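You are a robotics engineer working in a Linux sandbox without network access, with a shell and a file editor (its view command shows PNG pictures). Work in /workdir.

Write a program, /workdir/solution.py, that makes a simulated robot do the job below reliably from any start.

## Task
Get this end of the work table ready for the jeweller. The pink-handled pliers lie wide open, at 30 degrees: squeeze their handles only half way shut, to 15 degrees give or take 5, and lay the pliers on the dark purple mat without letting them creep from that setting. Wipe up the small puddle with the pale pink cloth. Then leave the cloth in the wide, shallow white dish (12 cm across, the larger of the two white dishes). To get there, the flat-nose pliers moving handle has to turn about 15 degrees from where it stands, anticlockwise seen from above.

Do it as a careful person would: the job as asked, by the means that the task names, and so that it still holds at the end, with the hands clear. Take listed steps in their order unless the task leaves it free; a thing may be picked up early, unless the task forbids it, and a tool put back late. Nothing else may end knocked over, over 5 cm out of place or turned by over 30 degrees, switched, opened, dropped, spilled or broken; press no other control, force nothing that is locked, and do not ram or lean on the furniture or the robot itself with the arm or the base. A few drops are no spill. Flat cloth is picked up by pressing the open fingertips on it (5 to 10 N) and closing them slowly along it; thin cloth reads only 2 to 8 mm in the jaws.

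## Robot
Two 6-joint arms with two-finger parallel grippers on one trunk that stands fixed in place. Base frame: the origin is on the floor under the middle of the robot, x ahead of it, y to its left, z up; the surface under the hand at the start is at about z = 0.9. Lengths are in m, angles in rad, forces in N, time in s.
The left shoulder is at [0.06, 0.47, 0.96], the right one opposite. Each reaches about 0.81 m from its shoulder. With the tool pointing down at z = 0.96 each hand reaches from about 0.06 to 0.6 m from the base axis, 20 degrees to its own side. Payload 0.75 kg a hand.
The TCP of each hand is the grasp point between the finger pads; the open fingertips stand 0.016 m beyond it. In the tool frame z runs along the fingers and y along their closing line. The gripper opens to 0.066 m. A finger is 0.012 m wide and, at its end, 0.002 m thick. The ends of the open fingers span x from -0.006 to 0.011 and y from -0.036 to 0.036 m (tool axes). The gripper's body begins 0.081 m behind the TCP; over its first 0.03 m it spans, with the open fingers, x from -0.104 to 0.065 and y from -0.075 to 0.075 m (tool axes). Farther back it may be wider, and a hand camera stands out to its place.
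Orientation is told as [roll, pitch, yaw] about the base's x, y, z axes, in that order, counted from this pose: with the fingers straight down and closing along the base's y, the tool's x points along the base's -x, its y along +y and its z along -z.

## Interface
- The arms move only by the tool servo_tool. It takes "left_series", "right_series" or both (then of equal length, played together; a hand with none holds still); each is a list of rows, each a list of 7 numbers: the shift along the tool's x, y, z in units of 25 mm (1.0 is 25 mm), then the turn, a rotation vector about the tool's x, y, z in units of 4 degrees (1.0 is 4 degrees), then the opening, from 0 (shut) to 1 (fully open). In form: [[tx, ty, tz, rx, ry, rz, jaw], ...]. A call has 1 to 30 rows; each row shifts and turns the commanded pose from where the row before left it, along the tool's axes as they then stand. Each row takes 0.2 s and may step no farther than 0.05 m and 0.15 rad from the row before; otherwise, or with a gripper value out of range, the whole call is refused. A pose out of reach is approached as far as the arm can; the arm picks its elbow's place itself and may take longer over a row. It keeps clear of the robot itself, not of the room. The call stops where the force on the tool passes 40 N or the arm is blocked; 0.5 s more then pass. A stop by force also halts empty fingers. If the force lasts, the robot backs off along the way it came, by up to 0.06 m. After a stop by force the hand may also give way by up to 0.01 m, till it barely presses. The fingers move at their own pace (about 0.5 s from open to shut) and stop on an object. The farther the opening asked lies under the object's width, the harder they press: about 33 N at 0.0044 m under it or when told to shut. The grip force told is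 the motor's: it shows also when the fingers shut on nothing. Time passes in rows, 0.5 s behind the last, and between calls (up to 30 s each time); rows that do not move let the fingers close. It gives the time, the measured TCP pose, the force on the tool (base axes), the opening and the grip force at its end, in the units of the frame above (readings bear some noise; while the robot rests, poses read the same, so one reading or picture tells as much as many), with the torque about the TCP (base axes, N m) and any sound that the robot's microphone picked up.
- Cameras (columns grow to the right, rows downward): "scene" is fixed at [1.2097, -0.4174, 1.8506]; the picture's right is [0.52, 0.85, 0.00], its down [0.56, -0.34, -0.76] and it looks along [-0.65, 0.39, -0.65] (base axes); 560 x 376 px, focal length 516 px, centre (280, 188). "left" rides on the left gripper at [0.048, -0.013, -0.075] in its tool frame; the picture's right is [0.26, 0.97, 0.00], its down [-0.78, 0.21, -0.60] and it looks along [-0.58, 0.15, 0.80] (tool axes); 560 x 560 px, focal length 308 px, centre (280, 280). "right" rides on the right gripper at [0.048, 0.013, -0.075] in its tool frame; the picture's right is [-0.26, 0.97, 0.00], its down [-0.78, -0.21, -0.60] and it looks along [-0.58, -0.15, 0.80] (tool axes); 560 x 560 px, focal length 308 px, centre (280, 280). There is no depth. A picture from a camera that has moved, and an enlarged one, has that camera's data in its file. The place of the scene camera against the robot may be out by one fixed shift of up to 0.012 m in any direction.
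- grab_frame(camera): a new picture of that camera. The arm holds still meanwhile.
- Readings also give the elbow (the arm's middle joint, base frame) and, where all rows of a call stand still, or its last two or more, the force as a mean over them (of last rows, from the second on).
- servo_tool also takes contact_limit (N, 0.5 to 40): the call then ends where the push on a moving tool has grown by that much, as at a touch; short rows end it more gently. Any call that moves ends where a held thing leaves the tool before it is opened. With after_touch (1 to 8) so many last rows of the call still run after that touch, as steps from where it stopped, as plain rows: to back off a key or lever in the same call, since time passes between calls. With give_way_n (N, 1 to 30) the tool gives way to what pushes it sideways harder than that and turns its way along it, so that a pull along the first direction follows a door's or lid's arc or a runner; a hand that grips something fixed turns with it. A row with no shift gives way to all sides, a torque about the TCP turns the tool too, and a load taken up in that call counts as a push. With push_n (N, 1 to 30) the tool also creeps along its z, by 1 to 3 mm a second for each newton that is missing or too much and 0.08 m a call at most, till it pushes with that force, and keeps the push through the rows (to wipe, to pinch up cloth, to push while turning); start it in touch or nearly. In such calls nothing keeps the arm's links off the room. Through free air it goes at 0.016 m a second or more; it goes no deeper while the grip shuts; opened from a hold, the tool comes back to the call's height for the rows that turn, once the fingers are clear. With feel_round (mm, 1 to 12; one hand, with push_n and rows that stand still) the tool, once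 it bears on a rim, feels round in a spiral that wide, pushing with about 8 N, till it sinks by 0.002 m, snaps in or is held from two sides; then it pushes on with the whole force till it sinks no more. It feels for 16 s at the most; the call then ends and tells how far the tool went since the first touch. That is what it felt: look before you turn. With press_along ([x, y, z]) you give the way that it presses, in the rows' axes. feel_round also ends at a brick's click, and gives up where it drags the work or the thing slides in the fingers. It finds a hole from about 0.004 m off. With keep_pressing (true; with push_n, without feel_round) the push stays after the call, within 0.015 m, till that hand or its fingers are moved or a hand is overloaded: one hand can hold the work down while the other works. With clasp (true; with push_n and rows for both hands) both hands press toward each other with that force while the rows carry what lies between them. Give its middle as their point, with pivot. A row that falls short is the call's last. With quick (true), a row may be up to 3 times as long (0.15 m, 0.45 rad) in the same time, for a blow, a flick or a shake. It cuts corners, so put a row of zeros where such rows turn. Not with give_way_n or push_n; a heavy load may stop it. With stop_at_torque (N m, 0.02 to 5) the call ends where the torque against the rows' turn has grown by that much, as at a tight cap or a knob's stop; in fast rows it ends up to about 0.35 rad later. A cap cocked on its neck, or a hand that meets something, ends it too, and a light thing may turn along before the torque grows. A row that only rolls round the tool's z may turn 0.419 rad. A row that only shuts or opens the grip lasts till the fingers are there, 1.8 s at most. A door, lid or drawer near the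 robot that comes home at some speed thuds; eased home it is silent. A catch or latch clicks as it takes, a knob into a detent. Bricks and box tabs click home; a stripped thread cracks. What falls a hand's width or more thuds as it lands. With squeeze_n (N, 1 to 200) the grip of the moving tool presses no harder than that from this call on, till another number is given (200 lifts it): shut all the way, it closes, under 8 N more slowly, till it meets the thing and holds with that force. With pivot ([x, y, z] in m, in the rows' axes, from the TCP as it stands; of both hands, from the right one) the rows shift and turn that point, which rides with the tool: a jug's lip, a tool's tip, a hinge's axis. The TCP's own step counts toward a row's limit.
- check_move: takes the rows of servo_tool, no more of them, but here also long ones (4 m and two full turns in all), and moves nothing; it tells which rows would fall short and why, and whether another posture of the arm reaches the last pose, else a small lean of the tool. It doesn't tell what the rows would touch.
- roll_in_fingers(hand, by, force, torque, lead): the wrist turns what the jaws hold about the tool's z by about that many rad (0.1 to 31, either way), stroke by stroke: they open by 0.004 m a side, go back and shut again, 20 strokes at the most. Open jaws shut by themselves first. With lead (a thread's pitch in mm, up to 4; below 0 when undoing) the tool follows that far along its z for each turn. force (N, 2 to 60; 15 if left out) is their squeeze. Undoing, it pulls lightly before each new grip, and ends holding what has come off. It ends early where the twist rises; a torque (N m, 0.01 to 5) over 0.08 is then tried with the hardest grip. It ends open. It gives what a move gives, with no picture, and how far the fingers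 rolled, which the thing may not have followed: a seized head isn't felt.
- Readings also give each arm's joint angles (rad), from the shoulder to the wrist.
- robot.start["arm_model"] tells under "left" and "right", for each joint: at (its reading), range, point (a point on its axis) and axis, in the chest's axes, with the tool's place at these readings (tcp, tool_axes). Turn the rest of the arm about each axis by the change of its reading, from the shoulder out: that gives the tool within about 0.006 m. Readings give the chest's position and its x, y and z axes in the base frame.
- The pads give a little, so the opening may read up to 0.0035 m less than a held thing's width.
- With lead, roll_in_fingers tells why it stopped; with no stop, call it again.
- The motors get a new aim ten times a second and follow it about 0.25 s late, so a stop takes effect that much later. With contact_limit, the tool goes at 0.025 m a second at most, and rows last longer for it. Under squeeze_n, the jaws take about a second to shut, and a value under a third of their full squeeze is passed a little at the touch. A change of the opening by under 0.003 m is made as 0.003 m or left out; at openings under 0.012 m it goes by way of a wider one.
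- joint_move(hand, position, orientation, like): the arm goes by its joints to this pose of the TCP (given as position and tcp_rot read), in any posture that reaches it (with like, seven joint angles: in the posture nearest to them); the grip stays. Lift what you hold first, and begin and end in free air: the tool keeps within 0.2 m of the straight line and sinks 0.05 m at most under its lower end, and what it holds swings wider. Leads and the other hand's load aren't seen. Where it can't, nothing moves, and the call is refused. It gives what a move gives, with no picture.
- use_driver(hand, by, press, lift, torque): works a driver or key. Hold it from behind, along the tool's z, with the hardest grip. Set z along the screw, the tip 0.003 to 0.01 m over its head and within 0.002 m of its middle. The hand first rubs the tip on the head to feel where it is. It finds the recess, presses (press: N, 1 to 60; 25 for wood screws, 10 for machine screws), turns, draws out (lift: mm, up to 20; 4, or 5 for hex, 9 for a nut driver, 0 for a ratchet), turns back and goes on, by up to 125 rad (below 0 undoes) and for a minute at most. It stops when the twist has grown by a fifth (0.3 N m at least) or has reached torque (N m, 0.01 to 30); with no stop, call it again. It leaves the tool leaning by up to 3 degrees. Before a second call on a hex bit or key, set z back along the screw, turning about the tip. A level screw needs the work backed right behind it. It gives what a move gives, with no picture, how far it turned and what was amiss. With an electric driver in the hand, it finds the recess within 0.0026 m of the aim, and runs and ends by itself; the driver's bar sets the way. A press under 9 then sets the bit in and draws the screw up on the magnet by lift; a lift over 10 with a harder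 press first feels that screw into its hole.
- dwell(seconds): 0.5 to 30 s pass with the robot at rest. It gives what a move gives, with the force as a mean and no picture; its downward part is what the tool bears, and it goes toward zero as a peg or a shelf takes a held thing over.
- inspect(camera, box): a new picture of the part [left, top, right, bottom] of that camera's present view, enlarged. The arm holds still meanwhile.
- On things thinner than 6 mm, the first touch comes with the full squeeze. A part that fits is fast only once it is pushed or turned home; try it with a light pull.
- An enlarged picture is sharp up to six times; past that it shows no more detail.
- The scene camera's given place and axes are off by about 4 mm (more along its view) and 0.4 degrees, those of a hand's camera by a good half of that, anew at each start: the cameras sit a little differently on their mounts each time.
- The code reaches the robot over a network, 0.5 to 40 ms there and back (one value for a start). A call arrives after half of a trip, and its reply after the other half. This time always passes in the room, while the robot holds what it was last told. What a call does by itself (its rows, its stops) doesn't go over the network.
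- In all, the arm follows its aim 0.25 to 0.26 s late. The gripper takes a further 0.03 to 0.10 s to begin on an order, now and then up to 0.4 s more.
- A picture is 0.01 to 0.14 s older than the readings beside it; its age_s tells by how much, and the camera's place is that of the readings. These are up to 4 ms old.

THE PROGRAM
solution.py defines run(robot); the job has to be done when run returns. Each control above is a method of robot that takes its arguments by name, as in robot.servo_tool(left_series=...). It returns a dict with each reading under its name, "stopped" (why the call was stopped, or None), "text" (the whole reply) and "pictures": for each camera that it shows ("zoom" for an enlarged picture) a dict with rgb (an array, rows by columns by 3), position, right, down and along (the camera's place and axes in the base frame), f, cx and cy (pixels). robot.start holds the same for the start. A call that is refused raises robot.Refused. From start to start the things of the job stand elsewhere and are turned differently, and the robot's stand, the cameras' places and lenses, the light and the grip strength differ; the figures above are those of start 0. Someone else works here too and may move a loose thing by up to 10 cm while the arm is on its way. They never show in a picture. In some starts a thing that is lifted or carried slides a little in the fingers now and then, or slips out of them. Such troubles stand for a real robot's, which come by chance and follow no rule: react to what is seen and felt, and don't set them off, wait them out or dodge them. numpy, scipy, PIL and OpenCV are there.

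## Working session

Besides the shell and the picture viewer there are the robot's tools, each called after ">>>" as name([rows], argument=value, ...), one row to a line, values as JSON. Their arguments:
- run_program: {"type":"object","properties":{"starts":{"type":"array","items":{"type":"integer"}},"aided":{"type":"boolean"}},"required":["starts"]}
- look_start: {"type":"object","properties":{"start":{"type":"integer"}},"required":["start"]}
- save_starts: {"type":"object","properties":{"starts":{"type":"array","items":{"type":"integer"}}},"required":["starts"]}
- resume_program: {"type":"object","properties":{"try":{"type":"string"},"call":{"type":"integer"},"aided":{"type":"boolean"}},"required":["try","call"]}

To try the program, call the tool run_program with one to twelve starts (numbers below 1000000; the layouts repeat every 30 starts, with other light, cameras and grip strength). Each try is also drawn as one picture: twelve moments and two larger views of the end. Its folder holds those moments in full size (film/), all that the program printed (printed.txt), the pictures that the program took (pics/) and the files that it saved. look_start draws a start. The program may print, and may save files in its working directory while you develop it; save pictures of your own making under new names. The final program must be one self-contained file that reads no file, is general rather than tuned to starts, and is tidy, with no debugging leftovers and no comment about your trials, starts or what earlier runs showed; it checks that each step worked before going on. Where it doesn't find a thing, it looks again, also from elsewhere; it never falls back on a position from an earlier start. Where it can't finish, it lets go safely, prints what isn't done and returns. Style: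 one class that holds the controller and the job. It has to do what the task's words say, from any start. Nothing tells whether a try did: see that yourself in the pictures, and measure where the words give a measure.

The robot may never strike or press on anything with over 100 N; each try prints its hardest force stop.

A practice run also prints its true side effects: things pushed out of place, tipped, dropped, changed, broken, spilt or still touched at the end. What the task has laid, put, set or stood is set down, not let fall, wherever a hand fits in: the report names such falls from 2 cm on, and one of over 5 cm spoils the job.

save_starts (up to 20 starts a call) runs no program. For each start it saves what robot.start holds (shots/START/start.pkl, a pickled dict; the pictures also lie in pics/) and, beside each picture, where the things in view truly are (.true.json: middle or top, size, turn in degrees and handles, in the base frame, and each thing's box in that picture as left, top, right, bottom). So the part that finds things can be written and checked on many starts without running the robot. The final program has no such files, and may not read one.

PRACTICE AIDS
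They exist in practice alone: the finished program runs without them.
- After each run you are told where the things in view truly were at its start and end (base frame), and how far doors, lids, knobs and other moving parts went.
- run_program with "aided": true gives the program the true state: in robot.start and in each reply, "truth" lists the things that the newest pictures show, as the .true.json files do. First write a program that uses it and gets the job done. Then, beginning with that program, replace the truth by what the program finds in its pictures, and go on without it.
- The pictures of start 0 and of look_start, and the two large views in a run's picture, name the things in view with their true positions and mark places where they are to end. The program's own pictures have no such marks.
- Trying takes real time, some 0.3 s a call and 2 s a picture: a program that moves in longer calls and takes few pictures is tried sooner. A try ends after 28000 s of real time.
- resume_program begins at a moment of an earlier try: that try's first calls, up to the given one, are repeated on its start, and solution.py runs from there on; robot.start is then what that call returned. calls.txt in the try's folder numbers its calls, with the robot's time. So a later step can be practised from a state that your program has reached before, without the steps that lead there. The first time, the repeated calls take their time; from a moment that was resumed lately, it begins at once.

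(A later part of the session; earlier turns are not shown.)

```bash
cd /workdir && cat src/a_head.py
```

```text
"""Half shut the pliers and lay them on the mat, wipe up the puddle, leave the cloth in the dish.

All places are kept in the frame of a table map made from the scene camera. The hands' cameras are
matched to that map, which tells how far each hand truly stands from where its motors say it is.
"""
import cv2
import numpy as np
from scipy import ndimage
from scipy.spatial.transform import Rotation

TABLE = 0.9
AREA = (0.2, 0.86, -0.56, 0.6)          # the part of the table plane that is searched: x and y limits
UP = np.array([0.0, 0.0, 1.0])
WOOD = np.array([215.0, 185.0, 140.0], np.float32)   # every picture is balanced to this wood colour

# The robot.
HANDS = ('left', 'right')
DOWN = np.diag([-1.0, 1.0, -1.0])
OPENING = 0.066
TIP = 0.016                             # fingertips beyond the TCP
PAD = np.array([0.002, 0.0, 0.011])     # middle of the part of the pads that meets a grip lying on the table
PAD_EDGE = np.array([0.008, 0.0, 0.012])   # its edge on the camera's side
STRETCH = 0.59                          # shoulder to wrist, at most
# Balls (x, y, z, radius) that hold the gripper, in the tool's frame.
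HAND_BALLS = np.array([[0, 0.045, -0.105, 0.04], [0, -0.045, -0.105, 0.04], [0.035, 0.04, -0.095, 0.033],
                       [0.035, -0.04, -0.095, 0.033], [-0.075, 0, -0.105, 0.035], [-0.06, 0, -0.145, 0.035],
                       [0.008, 0.04, -0.05, 0.028], [0.008, -0.04, -0.05, 0.028], [0, 0, -0.155, 0.045]])

# The pliers: the middle line of one grip when they are shut, from the pivot toward the grip's end.
GRIP_LINE = np.array([[18.5, 8.4], [30.0, 13.8], [44.0, 19.3], [58.0, 21.4], [87.6, 22.2]]) / 1000
GRIP_HALF_WIDTH = 0.0043
PLIERS_HALF_HEIGHT = 0.005
HALF_SHUT = np.radians(15)

MAT = np.array([0.13, 0.10, 0.004])


def turn(vector):
    return Rotation.from_rotvec(vector).as_matrix()


def rotvec(matrix):
    return Rotation.from_matrix(matrix).as_rotvec()


def wrap(angle):
    return (angle + np.pi) % (2 * np.pi) - np.pi


def heading(angle):
    return np.array([np.cos(angle), np.sin(angle), 0.0])


def bearing(vector):
    return float(np.arctan2(vector[1], vector[0]))


def unit(vector):
    return vector / (np.linalg.norm(vector, axis=-1, keepdims=True) + 1e-12)


def at_height(point, z):
    return np.array([point[0], point[1], z])


def aim(yaw, lean=0.0, toward=0.0):
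    """Tool axes: pointing down and turned by yaw, then with the fingertips swung toward a bearing."""
    return turn(lean * heading(toward - np.pi / 2)) @ turn(yaw * UP) @ DOWN


def swing_and_yaw(axes):
    """The lean (a level rotation vector) and the yaw that make up these tool axes."""
    side = np.cross(-UP, axes[:, 2])
    swing = unit(side) * np.arctan2(np.linalg.norm(side), -axes[2, 2])
    return swing, bearing(-(turn(-swing) @ axes)[:, 0])


def project(view, points):
    """Pixel coordinates (pixel middles are whole numbers) and depth of points in a view."""
    local = (np.asarray(points, float) - view['position']) @ view['axes']
    depth = local[..., 2]
    return local[..., :2] / np.maximum(depth, 1e-3)[..., None] * view['f'] + view['centre'], depth


def onto_plane(view, pixels, z):
    """Where the rays of these pixels meet the level plane at height z."""
    flat = (np.asarray(pixels, float) - view['centre']) / view['f']
    rays = np.concatenate([flat, np.ones_like(flat[..., :1])], -1) @ view['axes'].T
    return view['position'] + rays * ((z - view['position'][2]) / np.minimum(rays[..., 2:], -1e-3))


def plane_grid(limits, cell, z):
    xs, ys = np.arange(limits[0], limits[1], cell), np.arange(limits[2], limits[3], cell)
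    x, y = np.meshgrid(xs, ys, indexing='ij')
    return np.stack([x, y, np.full_like(x, z)], -1)


def around(point, reach):
    return (point[0] - reach, point[0] + reach, point[1] - reach, point[1] + reach)


def from_above(view, grid, steepness=0.3):
    """The view resampled on a level grid, and where that is really seen (not hidden by the black robot)."""
    pixels, depth = project(view, grid)
    height, width = view['image'].shape[:2]
    u, v = (np.clip(pixels[..., k], -9, 2000).astype(np.float32) for k in (0, 1))
    seen = (depth > 0.02) & (u > 1) & (u < width - 2) & (v > 1) & (v < height - 2)
    seen &= cv2.remap(view['hidden'], u, v, cv2.INTER_NEAREST) == 0
    seen &= unit(view['position'] - grid)[..., 2] > steepness
    return cv2.remap(view['image'], u, v, cv2.INTER_LINEAR) * seen[..., None], seen


def blur(values, sigma, mask=None):
    """Gaussian blur; with a mask, the mean of the masked values only."""
    values = values.astype(np.float32)
    if mask is None:
        return cv2.GaussianBlur(values, (0, 0), sigma)
    weight = mask.astype(np.float32)
    total = cv2.GaussianBlur(weight, (0, 0), sigma) + 1e-6
    if values.ndim == 3:
        weight, total = weight[..., None], total[..., None]
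    return cv2.GaussianBlur(values * weight, (0, 0), sigma) / total


def grow(mask, cells):
    """Widen a mask by so many cells, or narrow it if the number is negative."""
    disc = cv2.getStructuringElement(cv2.MORPH_ELLIPSE, (2 * abs(cells) + 1,) * 2)
    return (cv2.dilate if cells > 0 else cv2.erode)(mask.astype(np.uint8), disc) > 0


def pattern(image, seen):
    """The fine pattern of a picture of the table, free of its brightness and contrast."""
    r, g, b = cv2.split(np.log(image + 8))
    layers = cv2.merge([(r + g + b) / 3, 2 * (r - b), 2 * g - r - b])
    band = blur(layers, 1.5, seen) - blur(layers, 4.5, seen)
    strength = np.sqrt(blur((band ** 2).sum(2), 6, seen) + 0.006 ** 2)
    return band * (seen / strength)[..., None].astype(np.float32)


def grip_lines(pliers):
    """The middle lines of the two grips for pliers given as (x, y, z, bearing of the grips, opening)."""
    lines = []
    for side in (1, -1):
        line = np.c_[GRIP_LINE * [1, side], np.zeros(len(GRIP_LINE))]
        lines.append(pliers[:3] + line @ turn((pliers[3] + side * pliers[4] / 2) * UP).T)
    return lines


def tube(line):
    """An eight-sided tube as thick as a grip along a level line, as a list of convex pieces."""
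    angles = np.arange(8)[:, None] * np.pi / 4 + np.pi / 8
    wide, high = np.array([GRIP_HALF_WIDTH, PLIERS_HALF_HEIGHT]) / np.cos(np.pi / 8)
    across = np.cross(UP, unit(np.gradient(line, axis=0)))
    rings = [p + wide * np.cos(angles) * a + high * np.sin(angles) * UP for p, a in zip(line, across)]
    return [np.vstack(pair) for pair in zip(rings, rings[1:])]


def grip_solids(pliers):
    return [piece for line in grip_lines(pliers) for piece in tube(line)]


def shank_solids(pliers):
    return [piece for line in grip_lines(pliers) for piece in tube(np.array([pliers[:3], line[0]]))]


def outline(view, solids, corner, shape):
    """How much of each pixel in a window of the view these convex solids cover."""
    canvas = np.zeros((shape[0] * 3, shape[1] * 3), np.uint8)
    for solid in solids:
        pixels = np.clip((project(view, solid)[0] - corner) * 3 + 1, -9000, 9000)
        cv2.fillConvexPoly(canvas, cv2.convexHull(np.round(pixels * 16).astype(np.int32)), 255, cv2.LINE_8, 4)
    return cv2.resize(canvas, shape[::-1], interpolation=cv2.INTER_AREA).astype(np.float32) / 255


def fit_outline(view, cover, seen, solids_of, guess, spread, blurs):
    """Adjust the parameters of a shape till its outline matches a soft mask; gives them and the overlap."""
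    pixels = project(view, np.vstack(solids_of(guess)))[0]
    margin = int(4 * blurs[0] + 6)
    low = np.clip(pixels.min(0) - margin, 0, cover.shape[::-1]).astype(int)
    high = np.clip(pixels.max(0) + margin, 0, cover.shape[::-1]).astype(int)
    if (high - low).min() < 12:
        return guess, 0.0
    cover, seen = (a[low[1]:high[1], low[0]:high[0]] for a in (cover, seen))
    nudges = np.diag(spread) / 15
    state = np.array(guess, float)

    def drawn(parameters):
        return outline(view, solids_of(parameters), low, cover.shape) * seen

    for sigma in blurs:
        for _ in range(3):
            miss = blur(cover * seen - drawn(state), sigma).ravel()
            slopes = np.stack([blur(drawn(state + d) - drawn(state - d), sigma).ravel() * 7.5 for d in nudges], 1)
            step = np.linalg.solve(slopes.T @ slopes + 0.3 * np.eye(len(state)),
                                   slopes.T @ miss - 0.3 * (state - guess) / spread)
            state += np.clip(step, -1, 1) * spread
    model = drawn(state)
    near = grow(model > 0.3, 4) & seen
    return state, float(np.minimum(model, cover)[near].sum() / (np.maximum(model, cover)[near].sum() + 20))


def make_view(picture):
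    """A picture with its camera, balanced on the wood's colour."""
    axes = np.stack([picture[name] for name in ('right', 'down', 'along')], 1)
    view = {'position': np.array(picture['position'], float), 'axes': turn(rotvec(axes)), 'f': picture['f'],
            'centre': np.array([picture['cx'], picture['cy']]) - 0.5}
    image = cv2.GaussianBlur(picture['rgb'].astype(np.float32), (0, 0), 0.7)
    rows, columns = np.mgrid[0:image.shape[0]:4, 0:image.shape[1]:4]
    x, y, _ = np.moveaxis(onto_plane(view, np.stack([columns, rows], -1), TABLE), -1, 0)
    colours = image[::4, ::4][(x > AREA[0]) & (x < AREA[1]) & (y > AREA[2]) & (y < AREA[3])]
    r, g, b = colours.T
    woody = colours[(r > 1.17 * b) & (g > 1.07 * b) & (r >= g) & (r > 90)]
    if len(woody) > 100:
        image *= WOOD / np.median(woody, 0)
    view['image'] = image
    view['hidden'] = grow(grow(image.max(2) < 58, -1), 5).astype(np.uint8)
    return view


def pinkness(image):
    """Red over green, as on the grips; red things with no blue in them don't count."""
    r, g, b = cv2.split(image)
    return np.where(b > 0.9 * g, r - g, np.minimum(r - g, 35))


def find_pliers(view, base=TABLE, guess=None):
    """The pliers in a view, or None: their pose (x, y, z, bearing of the grips, opening), how much farther off
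    they are by their size than the view's pose says, how well they fit and what share of them shows."""
    z = base + PLIERS_HALF_HEIGHT
    if guess is None:
        cell, half = 0.002, 50
        grid = plane_grid(AREA, cell, z)
        image, seen = from_above(view, grid)
        pink = np.clip((pinkness(image) - 50) / 30, 0, 1)
        evidence = np.pad((pink - 0.3) * seen, half).astype(np.float32)
        best = 25
        for opening in np.radians([0, 10, 20, 30]):
            for angle in np.radians(np.arange(0, 360, 8)):
                shape = np.zeros((2 * half + 1,) * 2, np.float32)
                for line in grip_lines(np.array([0, 0, 0, angle, opening])):
                    cv2.polylines(shape, [np.round(line[:, 1::-1] / cell + half).astype(np.int32)], False, 1, 3)
                _, score, _, (j, i) = cv2.minMaxLoc(cv2.matchTemplate(evidence, shape, cv2.TM_CCORR))
                if score > best:
                    best, guess = score, np.r_[grid[i, j], angle, opening]
        if guess is None:
            return None
    pink = pinkness(view['image'])
    covered = outline(view, grip_solids(guess), np.zeros(2), pink.shape) > 0.5
    if covered.sum() < 20:
        return None
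    level = max(np.percentile(pink[grow(covered, 4)], 90), 70)
    cover = np.clip((pink - (level + 30) / 2) / (0.6 * (level - 30)) + 0.5, 0, 1)
    sight = guess[:3] - view['position']
    per_mm = view['f'] / np.linalg.norm(sight) / 1000

    def pliers_of(state):
        return np.r_[view['position'] + (at_height(state, z) - view['position']) * state[2], state[3:]]

    state, seen = np.r_[guess[:2], 1.0, guess[3:]], view['hidden'] == 0
    for blurs in ([max(1.0, 3 * per_mm), max(0.8, 1.5 * per_mm)], [max(0.7, 0.7 * per_mm)]):
        state, overlap = fit_outline(view, cover, seen, lambda s: grip_solids(pliers_of(s)), state,
                                     np.array([0.006, 0.006, 0.04, 0.15, 0.15]), blurs)
        # Seen from the jaws' side, the steel shanks hide the near ends of the grips.
        if (pliers_of(state)[:3] - view['position']) @ heading(state[3]) > 0:
            seen = seen & (outline(view, shank_solids(pliers_of(state)), np.zeros(2), pink.shape) < 0.5)
    pixels = project(view, np.vstack([np.linspace(line[:-1], line[1:], 5).reshape(-1, 3)
                                      for line in grip_lines(pliers_of(state))]))[0]
    shown = ndimage.map_coordinates((view['hidden'] == 0).astype(float), pixels.T[::-1], order=0).reshape(2, -1)
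    if overlap < 0.62 or shown.mean(1).min() < 0.2 or not -0.12 < state[4] < 0.65 or abs(state[2] - 1) > 0.2:
        return None
    return {'pose': np.r_[state[:2], z, state[3:]], 'scale': state[2], 'overlap': overlap, 'shown': shown.mean()}


def shifted(view, rotation, shift):
    return dict(view, axes=turn(rotation) @ view['axes'], position=view['position'] + shift)


def match_to_map(view, scene_views, search):
    """Correct a hand camera's pose so that its picture lies on the scene camera's; gives it and the likeness."""
    prior = view
    height = view['position'][2] - TABLE
    middle = view['position'] + at_height(view['axes'][:, 2], 0) * height * 0.8
    total, likeness = np.zeros(6), 0.0
    finest = float(np.clip(height / 130, 0.0011, 0.002))
    for cell, rounds in ((0.004, 7), ((0.004 * finest) ** 0.5, 5), (finest, 4)):
        grid = plane_grid(around(middle, 1.15 * height + search), cell, TABLE)
        chart, charted = np.zeros(grid.shape, np.float32), np.zeros(grid.shape[:2], bool)
        for scene in scene_views:
            image, seen = from_above(scene, grid)
            chart[seen] = image[seen]
            charted |= seen
        charted &= grow(chart[..., 0] - chart[..., 2] > 45, int(0.02 / cell))
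        known = pattern(chart, charted)
        known_slopes = np.gradient(known, cell, axis=(0, 1))
        smooth = dict(view, image=blur(view['image'], 0.35 * cell * view['f'] / height))
        if cell == 0.004:
            span = int(search / cell)
            scores = cv2.matchTemplate(np.pad(known, ((span, span), (span, span), (0, 0))),
                                       pattern(*from_above(smooth, grid)), cv2.TM_CCORR)
            total[3:5] = (np.array(np.unravel_index(scores.argmax(), scores.shape)) - span) * cell
        for _ in range(rounds):
            smooth = shifted(dict(prior, image=smooth['image']), total[:3], total[3:])
            image, seen = from_above(smooth, grid)
            both = grow(seen & charted, -3)
            if both.sum() < 200:
                return prior, 0.0
            own = pattern(image, seen)
            agree, own_power, known_power = cv2.split(blur(
                cv2.merge([(own * known).sum(2), (own ** 2).sum(2), (known ** 2).sum(2)]), 7, both))
            likeness = np.clip(agree / np.sqrt(own_power * known_power + 1e-6), 0, 1)[both]
            rays = grid[both] - smooth['position']
            weight = likeness * unit(rays)[:, 2] ** 2
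            # How a seen point slides on the table as the camera turns and shifts.
            moves = np.stack([np.cross(axis, rays) for axis in np.eye(3)]
                             + [np.broadcast_to(axis, rays.shape) for axis in np.eye(3)], -1)
            slides = moves[:, :2] - (rays[:, :2] / rays[:, 2:])[..., None] * moves[:, 2:]
            slopes = np.stack([(a + b)[both] / 2 for a, b in zip(np.gradient(own, cell, axis=(0, 1)), known_slopes)], -1)
            jacobian = ((slopes @ slides) * weight[:, None, None]).reshape(-1, 6)
            miss = ((own - known)[both] * weight[:, None]).ravel()
            pull = np.array([300.0] * 3 + [3000.0] * 3)
            total += 1.3 * np.linalg.solve(jacobian.T @ jacobian + np.diag(pull), jacobian.T @ miss - pull * total)
    return shifted(prior, total[:3], total[3:]), float(np.average(likeness, weights=unit(rays)[:, 2] ** 4))


def mount_error(view, width):
    """How far a hand's camera (posed in the tool's frame) is from its given place, told by the open fingertips."""
    rows, columns = np.nonzero(view['image'].max(2) < 95)
    dark = np.c_[columns, rows]
    slopes, misses = [], []
    for side in (-1, 1):
        tip = np.array([0.008, side * (width / 2 + 0.0013), 0.015])
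        expected = project(view, tip)[0]
        slope = (project(view, tip + 0.001 * np.eye(3))[0] - expected).T
        near = dark[np.linalg.norm(dark - expected, axis=1) < 30]
        if len(near) < 100:
            return None
        found = near[np.argsort(near @ slope @ [1, 0, 1])[-20:]].mean(0)
        if np.linalg.norm(found - expected) > 22:
            return None
        slopes.append(slope)
        misses.append(found - expected)
    return -np.linalg.lstsq(np.vstack(slopes), np.concatenate(misses), rcond=None)[0] / 1000


def span_across_grips(opening, along, side):
    """The jaws' opening that meets both grips so far behind the pivot, from outside (side 1) or inside (-1)."""
    line = grip_lines(np.array([0, 0, 0, 0, opening]))[0]
    edge = line + side * GRIP_HALF_WIDTH * np.cross(UP, unit(np.gradient(line, axis=0)))
    return 2 * float(np.interp(along, edge[:, 0], edge[:, 1])) - (0.012 if side < 0 else 0.0)


def box(low, high):
    return np.array([[x, y, z] for x in (low[0], high[0]) for y in (low[1], high[1]) for z in (low[2], high[2])])


def blobs(mask):
    """The connected parts of a mask, the largest first."""
    labels, count = ndimage.label(mask)
    sizes = ndimage.sum(mask, labels, range(1, count + 1))
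    return [labels == index + 1 for index in np.argsort(sizes)[::-1][:8]]


def find_mat(view):
    """The mat as (x, y, z of its top, bearing of its long side), or None."""
    r, g, b = cv2.split(view['image'])
    purple = np.clip((b - g) / 30 + 0.5, 0, 1) * ((r > 1.08 * g) & (r < 1.05 * b) & (g < 0.72 * b + 30))
    grid = plane_grid(AREA, 0.002, TABLE + MAT[2])
    flat = from_above(dict(view, image=cv2.merge([purple, g, b])), grid)[0]
    parts = blobs(grow(grow(grow((flat[..., 0] > 0.9) & (flat[..., 1] < 0.78 * flat[..., 2]), -1), 5), -4))
    if not parts or not 0.3 < parts[0].sum() * 0.002 ** 2 / (MAT[0] * MAT[1]) < 1.5:
        return None
    (x, y), _, angle = cv2.minAreaRect(grid[parts[0]][:, :2].astype(np.float32))
    seen = (view['hidden'] == 0) & ~grow(pinkness(view['image']) > 60, 2)
    seen &= ~((purple < 0.5) & (r - b < 20) & grow(purple > 0.9, int(0.008 * view['f'] / (view['position'][2] - TABLE))))
    slab = box(-MAT / 2, MAT / 2)
    per_mm = view['f'] / np.linalg.norm(view['position'] - [x, y, TABLE]) / 1000
    fits = [fit_outline(view, purple, seen, lambda s: [[s[0], s[1], TABLE + MAT[2] / 2] + slab @ turn(s[2] * UP).T],
                        np.array([x, y, np.radians(angle + quarter)]), np.array([0.012, 0.012, 0.15]),
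                        [max(1.5, 5 * per_mm), max(0.8, 1.5 * per_mm)]) for quarter in (0, 90)]
    state, overlap = max(fits, key=lambda fit: fit[1])
    return np.array([state[0], state[1], TABLE + MAT[2], state[2]]) if overlap > 0.7 else None


def inside_mat(mat, points):
    """How far points lie inside the mat's edge (below zero: outside)."""
    local = (np.asarray(points)[..., :3] - mat[:3]) @ turn(mat[3] * UP)
    return (MAT[:2] / 2 - np.abs(local[..., :2])).min(-1)


def pliers_middle(pliers):
    return pliers[:3] + 0.022 * heading(pliers[3])
```

```bash
cd /workdir && cat src/b_core.py
```

```text
class Job:
    """The controller and the job."""

    def __init__(self, robot):
        self.robot = robot
        self.state = dict(robot.start)
        self.command = {hand: self.reading(hand) for hand in HANDS}
        self.jaw = {hand: min(OPENING, self.state[hand + '_gripper_width']) for hand in HANDS}
        self.error = {hand: (np.eye(3), np.zeros(3)) for hand in HANDS}     # true pose against the reading
        self.located = set()
        self.mount = {}
        self.map = []
        self.obstacles = np.zeros((0, 4))
        self.pliers = self.mat = None
        self.shoulder, self.links = {}, {}
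        for hand in HANDS:
            model = robot.start['arm_model'][hand]
            points = np.array([model['point'][1], model['point'][3], model['point'][5], model['tcp']])
            self.shoulder[hand] = np.array(self.state['chest position']) + points[0]
            self.links[hand] = np.linalg.norm(np.diff(points, axis=0), axis=1)

    # ---- readings and motion

    def note(self, reply):
        self.state.update(reply)
        return reply

    def reading(self, hand):
        return (np.array(self.state[hand + '_position']),
                Rotation.from_euler('xyz', self.state[hand + '_tcp_rot']).as_matrix() @ DOWN)

    def width(self, hand):
        return self.state[hand + '_gripper_width']

    def pose(self, hand):
        """Where the hand truly is, in the map's frame."""
        (position, axes), (rotation, shift) = self.reading(hand), self.error[hand]
        return position + shift, rotation @ axes

    def for_motors(self, hand, position, axes):
        rotation, shift = self.error[hand]
        return position - shift, rotation.T @ axes

    def outward(self, hand, position):
        return bearing(position - self.shoulder[hand])

    def between(self, hand, start, end, step):
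        """Poses on a straight way whose turn stays within the wrist's range."""
        swings, yaws = [], []
        for position, axes in (start, end):
            swing, yaw = swing_and_yaw(axes)
            outward = self.outward(hand, position - self.links[hand][2] * axes[:, 2])
            swings.append(swing)
            yaws.append(outward + wrap(yaw - outward))
        angle = abs(yaws[1] - yaws[0]) + np.linalg.norm(swings[1] - swings[0])
        count = int(max(1, np.ceil(np.linalg.norm(end[0] - start[0]) / step), np.ceil(angle / min(0.14, 5 * step))))
        return [(start[0] + (end[0] - start[0]) * t,
                 turn(swings[0] + (swings[1] - swings[0]) * t) @ turn((yaws[0] + (yaws[1] - yaws[0]) * t) * UP) @ DOWN)
                for t in np.arange(1, count + 1) / count]

    def play(self, hand, poses, jaws=None, **options):
        """Command these poses (as the motors count them) one row each; gives why it stopped, if it did."""
        jaws = [self.jaw[hand]] * len(poses) if jaws is None else jaws
        for first in range(0, len(poses), 30):
            rows = []
            for (position, axes), jaw in zip(poses[first:first + 30], jaws[first:first + 30]):
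                last, last_axes = self.command[hand]
                rows.append([*(last_axes.T @ (position - last) / 0.025).tolist(),
                             *(np.degrees(rotvec(last_axes.T @ axes)) / 4).tolist(),
                             float(np.clip(jaw / OPENING, 0, 1))])
                self.command[hand], self.jaw[hand] = (position, axes), jaw
            stopped = self.note(self.robot.servo_tool(**{hand + '_series': rows}, **options))['stopped']
            astray = np.linalg.norm(self.command[hand][0] - self.reading(hand)[0]) > 0.03
            if stopped or astray or 'push_n' in options:
                self.command[hand] = self.reading(hand)
            if stopped:
                return stopped
        return None

    def go(self, hand, position, axes, step=0.03, **options):
        return self.play(hand, self.between(hand, self.command[hand], self.for_motors(hand, position, axes), step),
                         **options)

    def nudge(self, hand, shift, rotation=np.eye(3), step=0.02, **options):
        """Move the command by so much, whatever the arm's lag."""
        position, axes = self.command[hand]
        return self.play(hand, self.between(hand, (position, axes), (position + shift, rotation @ axes), step),
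                         **options)

    def settle(self, hand, position, axes, within=0.0015):
        """Work off what the soft joints leave of a move."""
        for _ in range(4):
            now, now_axes = self.pose(hand)
            shift, rotation = position - now, rotvec(axes @ now_axes.T)
            if np.linalg.norm(shift * [1, 1, 0.25]) < within and np.linalg.norm(rotation) < 10 * within:
                return
            self.nudge(hand, shift * [0.9, 0.9, 0.7], turn(0.8 * rotation))

    def set_jaw(self, hand, opening, rows=1, **options):
        jaws = list(np.linspace(self.jaw[hand], opening, rows + 1)[1:])
        return self.play(hand, [self.command[hand]] * rows, jaws, **options)

    def press(self, hand, force, rows):
        return self.play(hand, [self.command[hand]] * rows, push_n=force)

    # ---- planning

    def arm_balls(self, hand, position, axes):
        """Balls that hold the arm at a pose (as the motors count it), its stretch, and the wrist's bend and twist."""
        upper, fore, tool = self.links[hand]
        shoulder, wrist = self.shoulder[hand], position - tool * axes[:, 2]
        stretch = np.linalg.norm(wrist - shoulder)
        along = (wrist - shoulder) / stretch
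        foot = (upper ** 2 - fore ** 2 + stretch ** 2) / (2 * stretch)
        elbow = shoulder + foot * along + np.sqrt(max(upper ** 2 - foot ** 2, 0)) * unit(UP - along * along[2])
        forearm = unit(wrist - elbow)
        hinge = np.cross(forearm, axes[:, 2])
        links = np.vstack([np.linspace(shoulder, elbow, 5), np.linspace(elbow, wrist, 8)])
        balls = np.vstack([np.c_[links, np.full(len(links), 0.045)],
                           np.c_[position + HAND_BALLS[:, :3] @ axes.T, HAND_BALLS[:, 3]]])
        return balls, stretch, np.arccos(forearm @ axes[:, 2]), np.arctan2(hinge @ axes[:, 0], hinge @ axes[:, 1])

    def clearance(self, hand, balls):
        """The gap between an arm and the tall things on the table."""
        if not len(self.obstacles):
            return 1.0
        gaps = np.linalg.norm(balls[:, None, :3] + self.error[hand][1] - self.obstacles[:, :3], axis=2)
        return float((gaps - balls[:, 3:] - self.obstacles[:, 3]).min())

    def strain(self, hand, position, axes):
        """How awkward a true pose is for an arm; infinite where it can't or mustn't go."""
        position, axes = self.for_motors(hand, position, axes)
        balls, stretch, bend, twist = self.arm_balls(hand, position, axes)
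        gap = self.clearance(hand, balls)
        yaw = wrap(swing_and_yaw(axes)[1] - self.outward(hand, balls[12, :3]))
        if (not 0.2 < stretch <= STRETCH or not 0.35 < bend < 2.1 or max(abs(twist), abs(yaw)) > 2.95 or gap < 0.02
                or (balls[13:, 2] - balls[13:, 3]).min() < TABLE + 0.012):
            return np.inf
        return 12 * max(0.0, stretch - 0.565) + 12 * max(0.0, 0.06 - gap) + max(0.0, abs(twist) - 2.8)

    def within_reach(self, hand, position, axes):
        """The position, drawn toward the shoulder as far as the arm's length asks."""
        inward = -heading(self.outward(hand, position))
        for _ in range(60):
            if self.arm_balls(hand, *self.for_motors(hand, position, axes))[1] <= STRETCH - 0.003:
                break
            position = position + 0.003 * inward
        return position

    def tucked(self, hand, outward, radius=0.24, height=0.2):
        return at_height(self.shoulder[hand] + radius * heading(outward), TABLE + height), aim(outward)

    def travel(self, hand, position, axes, step=0.035):
        """Go to a pose in free air, by way of tucked-in poses where the straight way passes a tall thing."""
        goal = self.for_motors(hand, position, axes)
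        start = self.command[hand]
        near, far = (self.tucked(hand, self.outward(hand, p - self.links[hand][2] * a[:, 2])) for p, a in (start, goal))
        allowed = min(0.02, self.clearance(hand, self.arm_balls(hand, *start)[0]) - 0.003)
        for stops in ([], [near], [far], [near, far]):
            way = [start] + stops + [goal]
            poses = [pose for a, b in zip(way, way[1:]) for pose in self.between(hand, a, b, step)]
            if all(self.clearance(hand, self.arm_balls(hand, *pose)[0]) >= allowed for pose in poses):
                return self.play(hand, poses)
        raise RuntimeError(f'there is no clear way for the {hand} hand')

    def rise(self, hand, height):
        """Draw the hand up till its TCP is about so high over the table."""
        position, axes = self.pose(hand)
        if position[2] < TABLE + height - 0.01:
            goal = at_height(position, TABLE + height + 0.01)
            self.go(hand, self.within_reach(hand, goal, axes), axes, step=0.015)

    def touch_down(self, hand, surface, force=3.0):
        """Let the hand sink till it bears on a surface at this height; tells whether it got there."""
        for _ in range(5):
            position, axes = self.pose(hand)
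            gap = position[2] - TIP - surface
            self.play(hand, [self.command[hand]] * int(np.clip(3 + gap / 0.0013, 4, 30)), push_n=force,
                      press_along=(self.command[hand][1].T @ -UP).tolist())
            sunk = position[2] - self.pose(hand)[0][2]
            self.log('touch: gap', round(gap * 1000, 1), 'sunk', round(sunk * 1000, 1), self.state[hand + '_ft_force'])
            if sunk < 0.0008 and gap < 0.02:
                return gap < 0.005
        return self.pose(hand)[0][2] - TIP - surface < 0.005

    # ---- pictures

    def scene_view(self, point=None, reach=0.1):
        """A new picture from the scene camera, enlarged round a point if one is given."""
        if point is None:
            return make_view(self.note(self.robot.grab_frame(camera='scene'))['pictures']['scene'])
        whole = self.map[0]
        corners = project(whole, [point + [a * reach, b * reach, 0] for a in (-1, 1) for b in (-1, 1)])[0]
        size = np.array(whole['image'].shape[1::-1])
        low = np.clip(corners.min(0), 0, size - 40)
        high = np.clip(corners.max(0), low + 40, size)
        reply = self.note(self.robot.inspect(camera='scene', box=[int(v) for v in (*low, *high)]))
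        return make_view(reply['pictures']['zoom'])

    def hand_view(self, hand):
        """A new picture from a hand's camera, posed by the readings and the known errors."""
        view = make_view(self.note(self.robot.grab_frame(camera=hand))['pictures'][hand])
        position, axes = self.reading(hand)
        view.update(position=axes.T @ (view['position'] - position), axes=axes.T @ view['axes'])
        if hand not in self.mount and self.width(hand) > 0.04:
            shift = mount_error(view, self.width(hand))
            if shift is not None:
                self.mount[hand] = shift
        position, axes = self.pose(hand)
        return dict(view, position=position + axes @ (view['position'] + self.mount.get(hand, 0.0)),
                    axes=axes @ view['axes'])

    def correct(self, hand, view, better):
        """Take the better pose of a hand's camera as a measure of that hand's error."""
        position, axes = self.pose(hand)
        rotation = better['axes'] @ view['axes'].T
        read_position, read_axes = self.reading(hand)
        self.error[hand] = (rotation @ axes @ read_axes.T,
                            better['position'] + rotation @ (position - view['position']) - read_position)

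    def look(self, hand):
        """A hand's picture, matched to the map."""
        view = self.hand_view(hand)
        better, likeness = match_to_map(view, self.map, 0.012 if hand in self.located else 0.056)
        self.log('look', hand, round(likeness, 2), np.degrees(rotvec(better['axes'] @ view['axes'].T)), (better['position'] - view['position']) * 1000)
        if likeness < 0.45:
            return view
        self.correct(hand, view, better)
        self.located.add(hand)
        return better
```

```bash
cd /workdir && cat src/c_pliers.py && cat src/dev.py && cat exp.py && cat mk.sh && cat util.py
```

```text
    # ---- the pliers

    def surface_under(self, pliers):
        on_mat = self.mat is not None and inside_mat(self.mat, pliers_middle(pliers)) > 0
        return self.mat[2] if on_mat else TABLE

    def see_pliers(self, hand, matched=True):
        """Find the pliers in a hand's picture; their size in it also tells the hand's height."""
        view = self.look(hand) if matched else self.hand_view(hand)
        surface = self.surface_under(self.pliers)
        found = find_pliers(view, surface, np.r_[self.pliers[:2], surface + PLIERS_HALF_HEIGHT, self.pliers[3:]])
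        if found is None or found['overlap'] < 0.85:
            anew = find_pliers(view, surface)
            if anew is not None and (found is None or anew['overlap'] > found['overlap']):
                found = anew
        self.log('   pliers', found and (found['pose'] * [1000, 1000, 1000, 57.3, 57.3], round(found['scale'], 3), round(found['overlap'], 2), round(found['shown'], 2)))
        if found is None:
            return False
        self.pliers = found['pose']
        if found['shown'] > 0.5:
            pivot = self.pliers[:3]
            self.correct(hand, view, dict(view, position=pivot + (view['position'] - pivot) * found['scale']))
        return True

    def view_pliers(self, hand, axes=None):
        """Bring a hand's camera over the pliers and look, following them if they have been moved."""
        for _ in range(3):
            middle = self.pliers[:3] + 0.04 * heading(self.pliers[3])
            position, axes = self.viewpoint(hand, middle, 0.085, axes)
            if self.travel(hand, position, axes) or not self.see_pliers(hand):
                return False
            if np.linalg.norm(self.pliers[:3] + 0.04 * heading(self.pliers[3]) - middle) < 0.025:
                return True
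        return True

    def viewpoint(self, hand, point, distance, axes=None):
        """A pose, turned like these axes if they are given, whose camera sees a point over the fingertips."""
        outward = self.outward(hand, point)
        yaw = outward if axes is None else swing_and_yaw(axes)[1]
        options = []
        for lean in np.radians(np.arange(0, 61, 5)):
            for side in np.radians([0, 30, -30, 60, -60]):
                for extra in (0, 0.25, -0.25):
                    tilted = aim(yaw + extra, lean, outward + side)
                    position = point - tilted @ [0.02, 0, distance]
                    cost = self.strain(hand, position, tilted) + lean + 0.1 * abs(side) + abs(extra)
                    options.append((cost + (np.inf if position[2] < TABLE + 0.055 else 0), position, tilted))
        cost, position, axes = min(options, key=lambda option: option[0])
        if cost == np.inf:
            raise RuntimeError(f'the {hand} hand cannot get a view of {np.round(point[:2], 2)}')
        return position, axes

    def plan_setting(self, hand, pliers):
        """The pose that has the fingertips outside the grips (inside, if these are too far shut), or None."""
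        closing = pliers[4] > HALF_SHUT
        spot = pliers[:3] + (0.026 if closing else 0.046) * heading(pliers[3])
        options = []
        for skew in np.radians([0, 4, -4, 8, -8, 12, -12]):
            for pitch in np.radians(np.arange(-18, 19, 3)):
                axes = aim(pliers[3] + np.pi + skew, pitch, pliers[3] + skew)
                position = spot - axes @ PAD_EDGE
                cost = self.strain(hand, position + 0.012 * UP, axes) + abs(pitch) + 2 * abs(skew)
                options.append((cost, position, axes))
        best = min(options, key=lambda option: option[0])
        return None if best[0] == np.inf else best[1:]

    def plan_grip(self, hand, pliers, places):
        """A grip on one handle from which the pliers can be set down at one of the places (middle, bearing, cost).
        Gives the pose for the grip and the place."""
        options = []
        for line in grip_lines(pliers):
            spot, along = (line[1] + line[2]) / 2, bearing(line[2] - line[1])
            for flip in (np.pi, 0.0):
                for pitch in np.radians(np.arange(-36, 37, 4)):
                    for roll in np.radians([0, 4, -4, 8, -8]):
                        axes = turn(roll * heading(along)) @ aim(along + flip, pitch, along)
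                        position = spot - axes @ PAD
                        cost = self.strain(hand, position + 0.012 * UP, axes) + abs(pitch) + 3 * abs(roll)
                        options.append((cost + 0.3 * (flip == 0), position, axes))
        plans = []
        for cost, position, axes in sorted(options, key=lambda option: option[0])[:40]:
            for place in places:
                moved, moved_axes = self.carried(pliers, place, position, axes)
                plans.append((cost + place[2] + self.strain(hand, moved + 0.02 * UP, moved_axes)
                              + 0.05 * abs(wrap(place[1] - pliers[3])), position, axes, place))
        best = min(plans, key=lambda plan: plan[0])
        return None if best[0] == np.inf else best[1:]

    @staticmethod
    def carried(pliers, place, position, axes):
        """Where a hand that holds the pliers at this pose stands once they lie at the place."""
        rotation = turn((place[1] - pliers[3]) * UP)
        return (place[0] + PLIERS_HALF_HEIGHT * UP + rotation @ (position - pliers_middle(pliers)), rotation @ axes)

    def close_in(self, hand, plan, opening):
        """Bring the fingertips down at the pliers, planning anew at each look; gives the last plan or None."""
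        step = plan()
        if step is None:
            return None
        self.set_jaw(hand, OPENING)
        if not self.view_pliers(hand, step[1]):
            return None
        for height in (0.035, 0.035, 0.035, 0.016, 0.016, 0.016):
            step = plan()
            if step is None:
                return None
            goal, axes = step[0] + height * UP, step[1]
            position, now = self.pose(hand)
            aside = np.linalg.norm((position - goal)[:2]), np.linalg.norm(rotvec(axes @ now.T))
            if height > 0.02 and aside[0] < 0.012 and aside[1] < 0.1 and position[2] < goal[2] + 0.02:
                continue
            if height < 0.02 and aside[0] < 0.003 and aside[1] < 0.05 and position[2] < goal[2] + 0.008:
                break
            if aside[0] > 0.03 or aside[1] > 0.3:
                self.rise(hand, 0.06)
                self.travel(hand, self.within_reach(hand, at_height(goal, TABLE + 0.07), axes), axes)
            goal = self.within_reach(hand, goal, axes)
            self.go(hand, goal, axes, step=0.015)
            self.settle(hand, goal, axes, 0.0015 if height < 0.02 else 0.004)
            show(self, hand, 'close_in')
            if not self.see_pliers(hand, matched=height > 0.02):
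                return None
        step = plan()
        if step is None or np.linalg.norm((self.pose(hand)[0] - step[0])[:2]) > 0.012:
            return None
        self.settle(hand, at_height(step[0], self.pose(hand)[0][2]), step[1])
        self.set_jaw(hand, opening)
        landed = self.touch_down(hand, self.surface_under(self.pliers))
        show(self, hand, f'landed {landed}')
        return step if landed else None

    def set_opening(self, hand):
        """Work the handles to half shut: squeeze them, or spread them if they have gone too far."""
        way = 1 if self.pliers[4] > HALF_SHUT else -1
        if self.close_in(hand, lambda: self.plan_setting(hand, self.pliers), OPENING if way > 0 else 0.012) is None:
            return
        first, slack = None, 0.0
        for _ in range(7):
            if not self.see_pliers(hand, matched=False):
                break
            opening = self.pliers[4]
            first = opening if first is None else first
            left = way * (opening - HALF_SHUT)
            if left < np.radians(1.8):
                break
            position, axes = self.pose(hand)
            along = (position + axes @ PAD_EDGE - self.pliers[:3]) @ heading(self.pliers[3])
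            touching = way * (first - opening) > np.radians(1.5)
            if touching:
                slack = self.width(hand) - span_across_grips(opening, along, way)
            goal = HALF_SHUT if touching else HALF_SHUT + way * min(left, np.radians(7))
            target = span_across_grips(goal, along, way) + slack
            if not touching:
                target = way * min(way * target, way * self.width(hand) - 0.0032)
            elif way * (self.width(hand) - target) < 0.0032:
                self.set_jaw(hand, self.width(hand) + way * 0.0045)
            self.log('   along', round(along * 1000, 1), 'slack', round(slack * 1000, 1), 'target', round(target * 1000, 1))
            self.set_jaw(hand, float(np.clip(target, 0.012, OPENING)))
            show(self, hand, 'squeezed')
        self.set_jaw(hand, OPENING if way > 0 else 0.012)

    def carry_pliers(self, hand, places):
        """Take the pliers by one handle, which leaves their joint unloaded, and set them down at one of the places."""
        step = self.close_in(hand, lambda: self.plan_grip(hand, self.pliers, places()), 0.032)
        if step is None:
            return
        place = step[2]
        self.set_jaw(hand, 0.016)
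        self.set_jaw(hand, 0.0, squeeze_n=200)
        show(self, hand, 'gripped')
        if 0.004 < self.width(hand) < 0.013:
            position, axes = self.pose(hand)
            goal, goal_axes = self.carried(self.pliers, place, at_height(step[0], position[2]), axes)
            dropped = self.go(hand, self.within_reach(hand, position + 0.04 * UP, axes), axes, step=0.008)
            show(self, hand, 'lifted')
            self.hand_view(hand); self.scene_view(self.pliers[:3], 0.1)
            dropped = dropped or self.go(hand, goal + 0.035 * UP, goal_axes, step=0.015)
            show(self, hand, 'over')
            if not dropped and self.width(hand) > 0.004:
                self.go(hand, goal + 0.016 * UP, goal_axes, step=0.008)
                self.settle(hand, goal + 0.016 * UP, goal_axes, 0.002)
                show(self, hand, 'low')
                self.touch_down(hand, place[0][2])
                show(self, hand, 'set')
                self.pliers = np.r_[place[0] - 0.022 * heading(place[1]) + PLIERS_HALF_HEIGHT * UP,
                                    place[1], self.pliers[4]]
        self.set_jaw(hand, 0.028)
        show(self, hand, 'open')

    def places_on_mat(self):
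        return [(self.mat[:3], self.mat[3] + half + off, 2 * abs(off))
                for half in (0, np.pi) for off in (0, 0.15, -0.15, 0.3, -0.3)]


import pickle as _pk
np.set_printoptions(precision=1, suppress=True, linewidth=200)
_LOG = []
_TXT = open('dev.txt', 'w')
def _log(self, *a):
    print(f"[{self.state['time_s']:.0f}s #{len(_LOG)}]", *a, file=_TXT, flush=True)
Job.log = _log
class _Rec:
    def __init__(s, r): s.r = r; s.start = r.start; s.Refused = r.Refused; _LOG.append(('start', {}, dict(r.start)))
    def __getattr__(s, n):
        def f(**k):
            rep = getattr(s.r, n)(**k); _LOG.append((n, k, rep))
            if rep.get('stopped'): print('      STOP', len(_LOG) - 1, n, rep['stopped'], file=_TXT, flush=True)
            return rep
        return f
def T(job, name, key='centre'):
    for n, k, rep in reversed(_LOG):
        for o in rep.get('truth', []):
            if o['name'] == name and key in o: return o
def show(job, h, tag=''):
    p, R = job.pose(h); sw, yaw = swing_and_yaw(R); s = job.state
    m = T(job, 'flat-nose pliers moving handle'); b = T(job, 'flat-nose pliers')
    job.log(tag, 'p', p * 1000, 'swing', np.degrees(sw[:2]), 'yaw %.1f' % np.degrees(yaw), 'F', s[h + '_ft_force'], 'w %.1f g %.1f' % (job.width(h) * 1000, s[h + '_grip_force']),
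            '' if m is None or b is None else f"TRUE piv {m['pivot']} open {m['now']} yaw {b['yaw']} tilt {b['tilt']}")
def pl(p): return 'None' if p is None else f"{p[0] * [1000, 1000, 1000, 57.3, 57.3]} q={p[1]:.2f}"
def run(robot):
    try:
        main(_Rec(robot))
    finally:
        _pk.dump(_LOG, open('log.pkl', 'wb'))
def main(robot):
    j = Job(robot); h = 'right'
    j.map = [make_view(robot.start['pictures']['scene'])]
    p = find_pliers(j.map[0])['pose']
    j.travel('left', *j.tucked('left', -1.0))
    j.map.append(j.scene_view(at_height(p, TABLE) + [-0.03, 0.04, 0], 0.24))
    j.map.append(j.scene_view(at_height(p, TABLE) + 0.03 * heading(p[3]), 0.12))
    f = find_pliers(j.map[-1]); j.pliers = f['pose']; j.log(f)
    c = j.pliers[:3]; shift = (j.map[0]['position'] - c) * (f['scale'] - 1)
    j.map = [shifted(v, np.zeros(3), shift) for v in j.map]
    j.mat = find_mat(j.map[0]); j.log('mat', j.mat * [1000, 1000, 1000, 57.3])
    j.set_opening(h)
    j.rise(h, 0.06)
    j.carry_pliers(h, j.places_on_mat)
    j.rise(h, 0.06)
    j.set_jaw(h, OPENING)
    j.view_pliers(h, j.pose(h)[1]); show(j, h, 'end')
cd /workdir; cat src/a_head.py src/b_core.py src/c_pliers.py $( [ -f src/d_cloth.py ] && echo src/d_cloth.py ) $( [ -f src/e_job.py ] && echo src/e_job.py ) src/dev.py exp.py > solution.py; python3 -m py_compile solution.py
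import pickle, json, numpy as np, cv2
def load(s): return pickle.load(open(f'/workdir/shots/{s}/start.pkl','rb'))
def truth(s,cam='scene'): return json.load(open(f'/workdir/shots/{s}/pics/000_{cam}.true.json'))['things']
def save(name,rgb): cv2.imwrite('/workdir/v/'+name, cv2.cvtColor(np.ascontiguousarray(rgb),cv2.COLOR_RGB2BGR))
def grid(ims,n):
    h=max(i.shape[0] for i in ims); w=max(i.shape[1] for i in ims)
    rows=(len(ims)+n-1)//n
    out=np.zeros((rows*h,n*w,3),np.uint8)
    for k,i in enumerate(ims):
        out[(k//n)*h:(k//n)*h+i.shape[0],(k%n)*w:(k%n)*w+i.shape[1]]=i
    return out
def proj(pic, P):
    d = np.asarray(P, float) - pic['position']
    z = d @ pic['along']
    return np.stack([pic['cx'] + pic['f'] * (d @ pic['right']) / z, pic['cy'] + pic['f'] * (d @ pic['down']) / z], -1)
def rect(pic, c, ang, half, res, z):
    n=int(2*half/res)
    a=(np.arange(n)+0.5)*res-half
    U,V=np.meshgrid(a,-a)
    P=np.stack([c[0]+U*np.cos(ang)-V*np.sin(ang), c[1]+U*np.sin(ang)+V*np.cos(ang), np.full_like(U,z)],-1)
    q=proj(pic,P).astype(np.float32)-0.5
    return cv2.remap(pic['rgb'],q[...,0],q[...,1],cv2.INTER_LINEAR)
def log(run): return pickle.load(open(f'/workdir/runs/{run}/log.pkl','rb'))
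```

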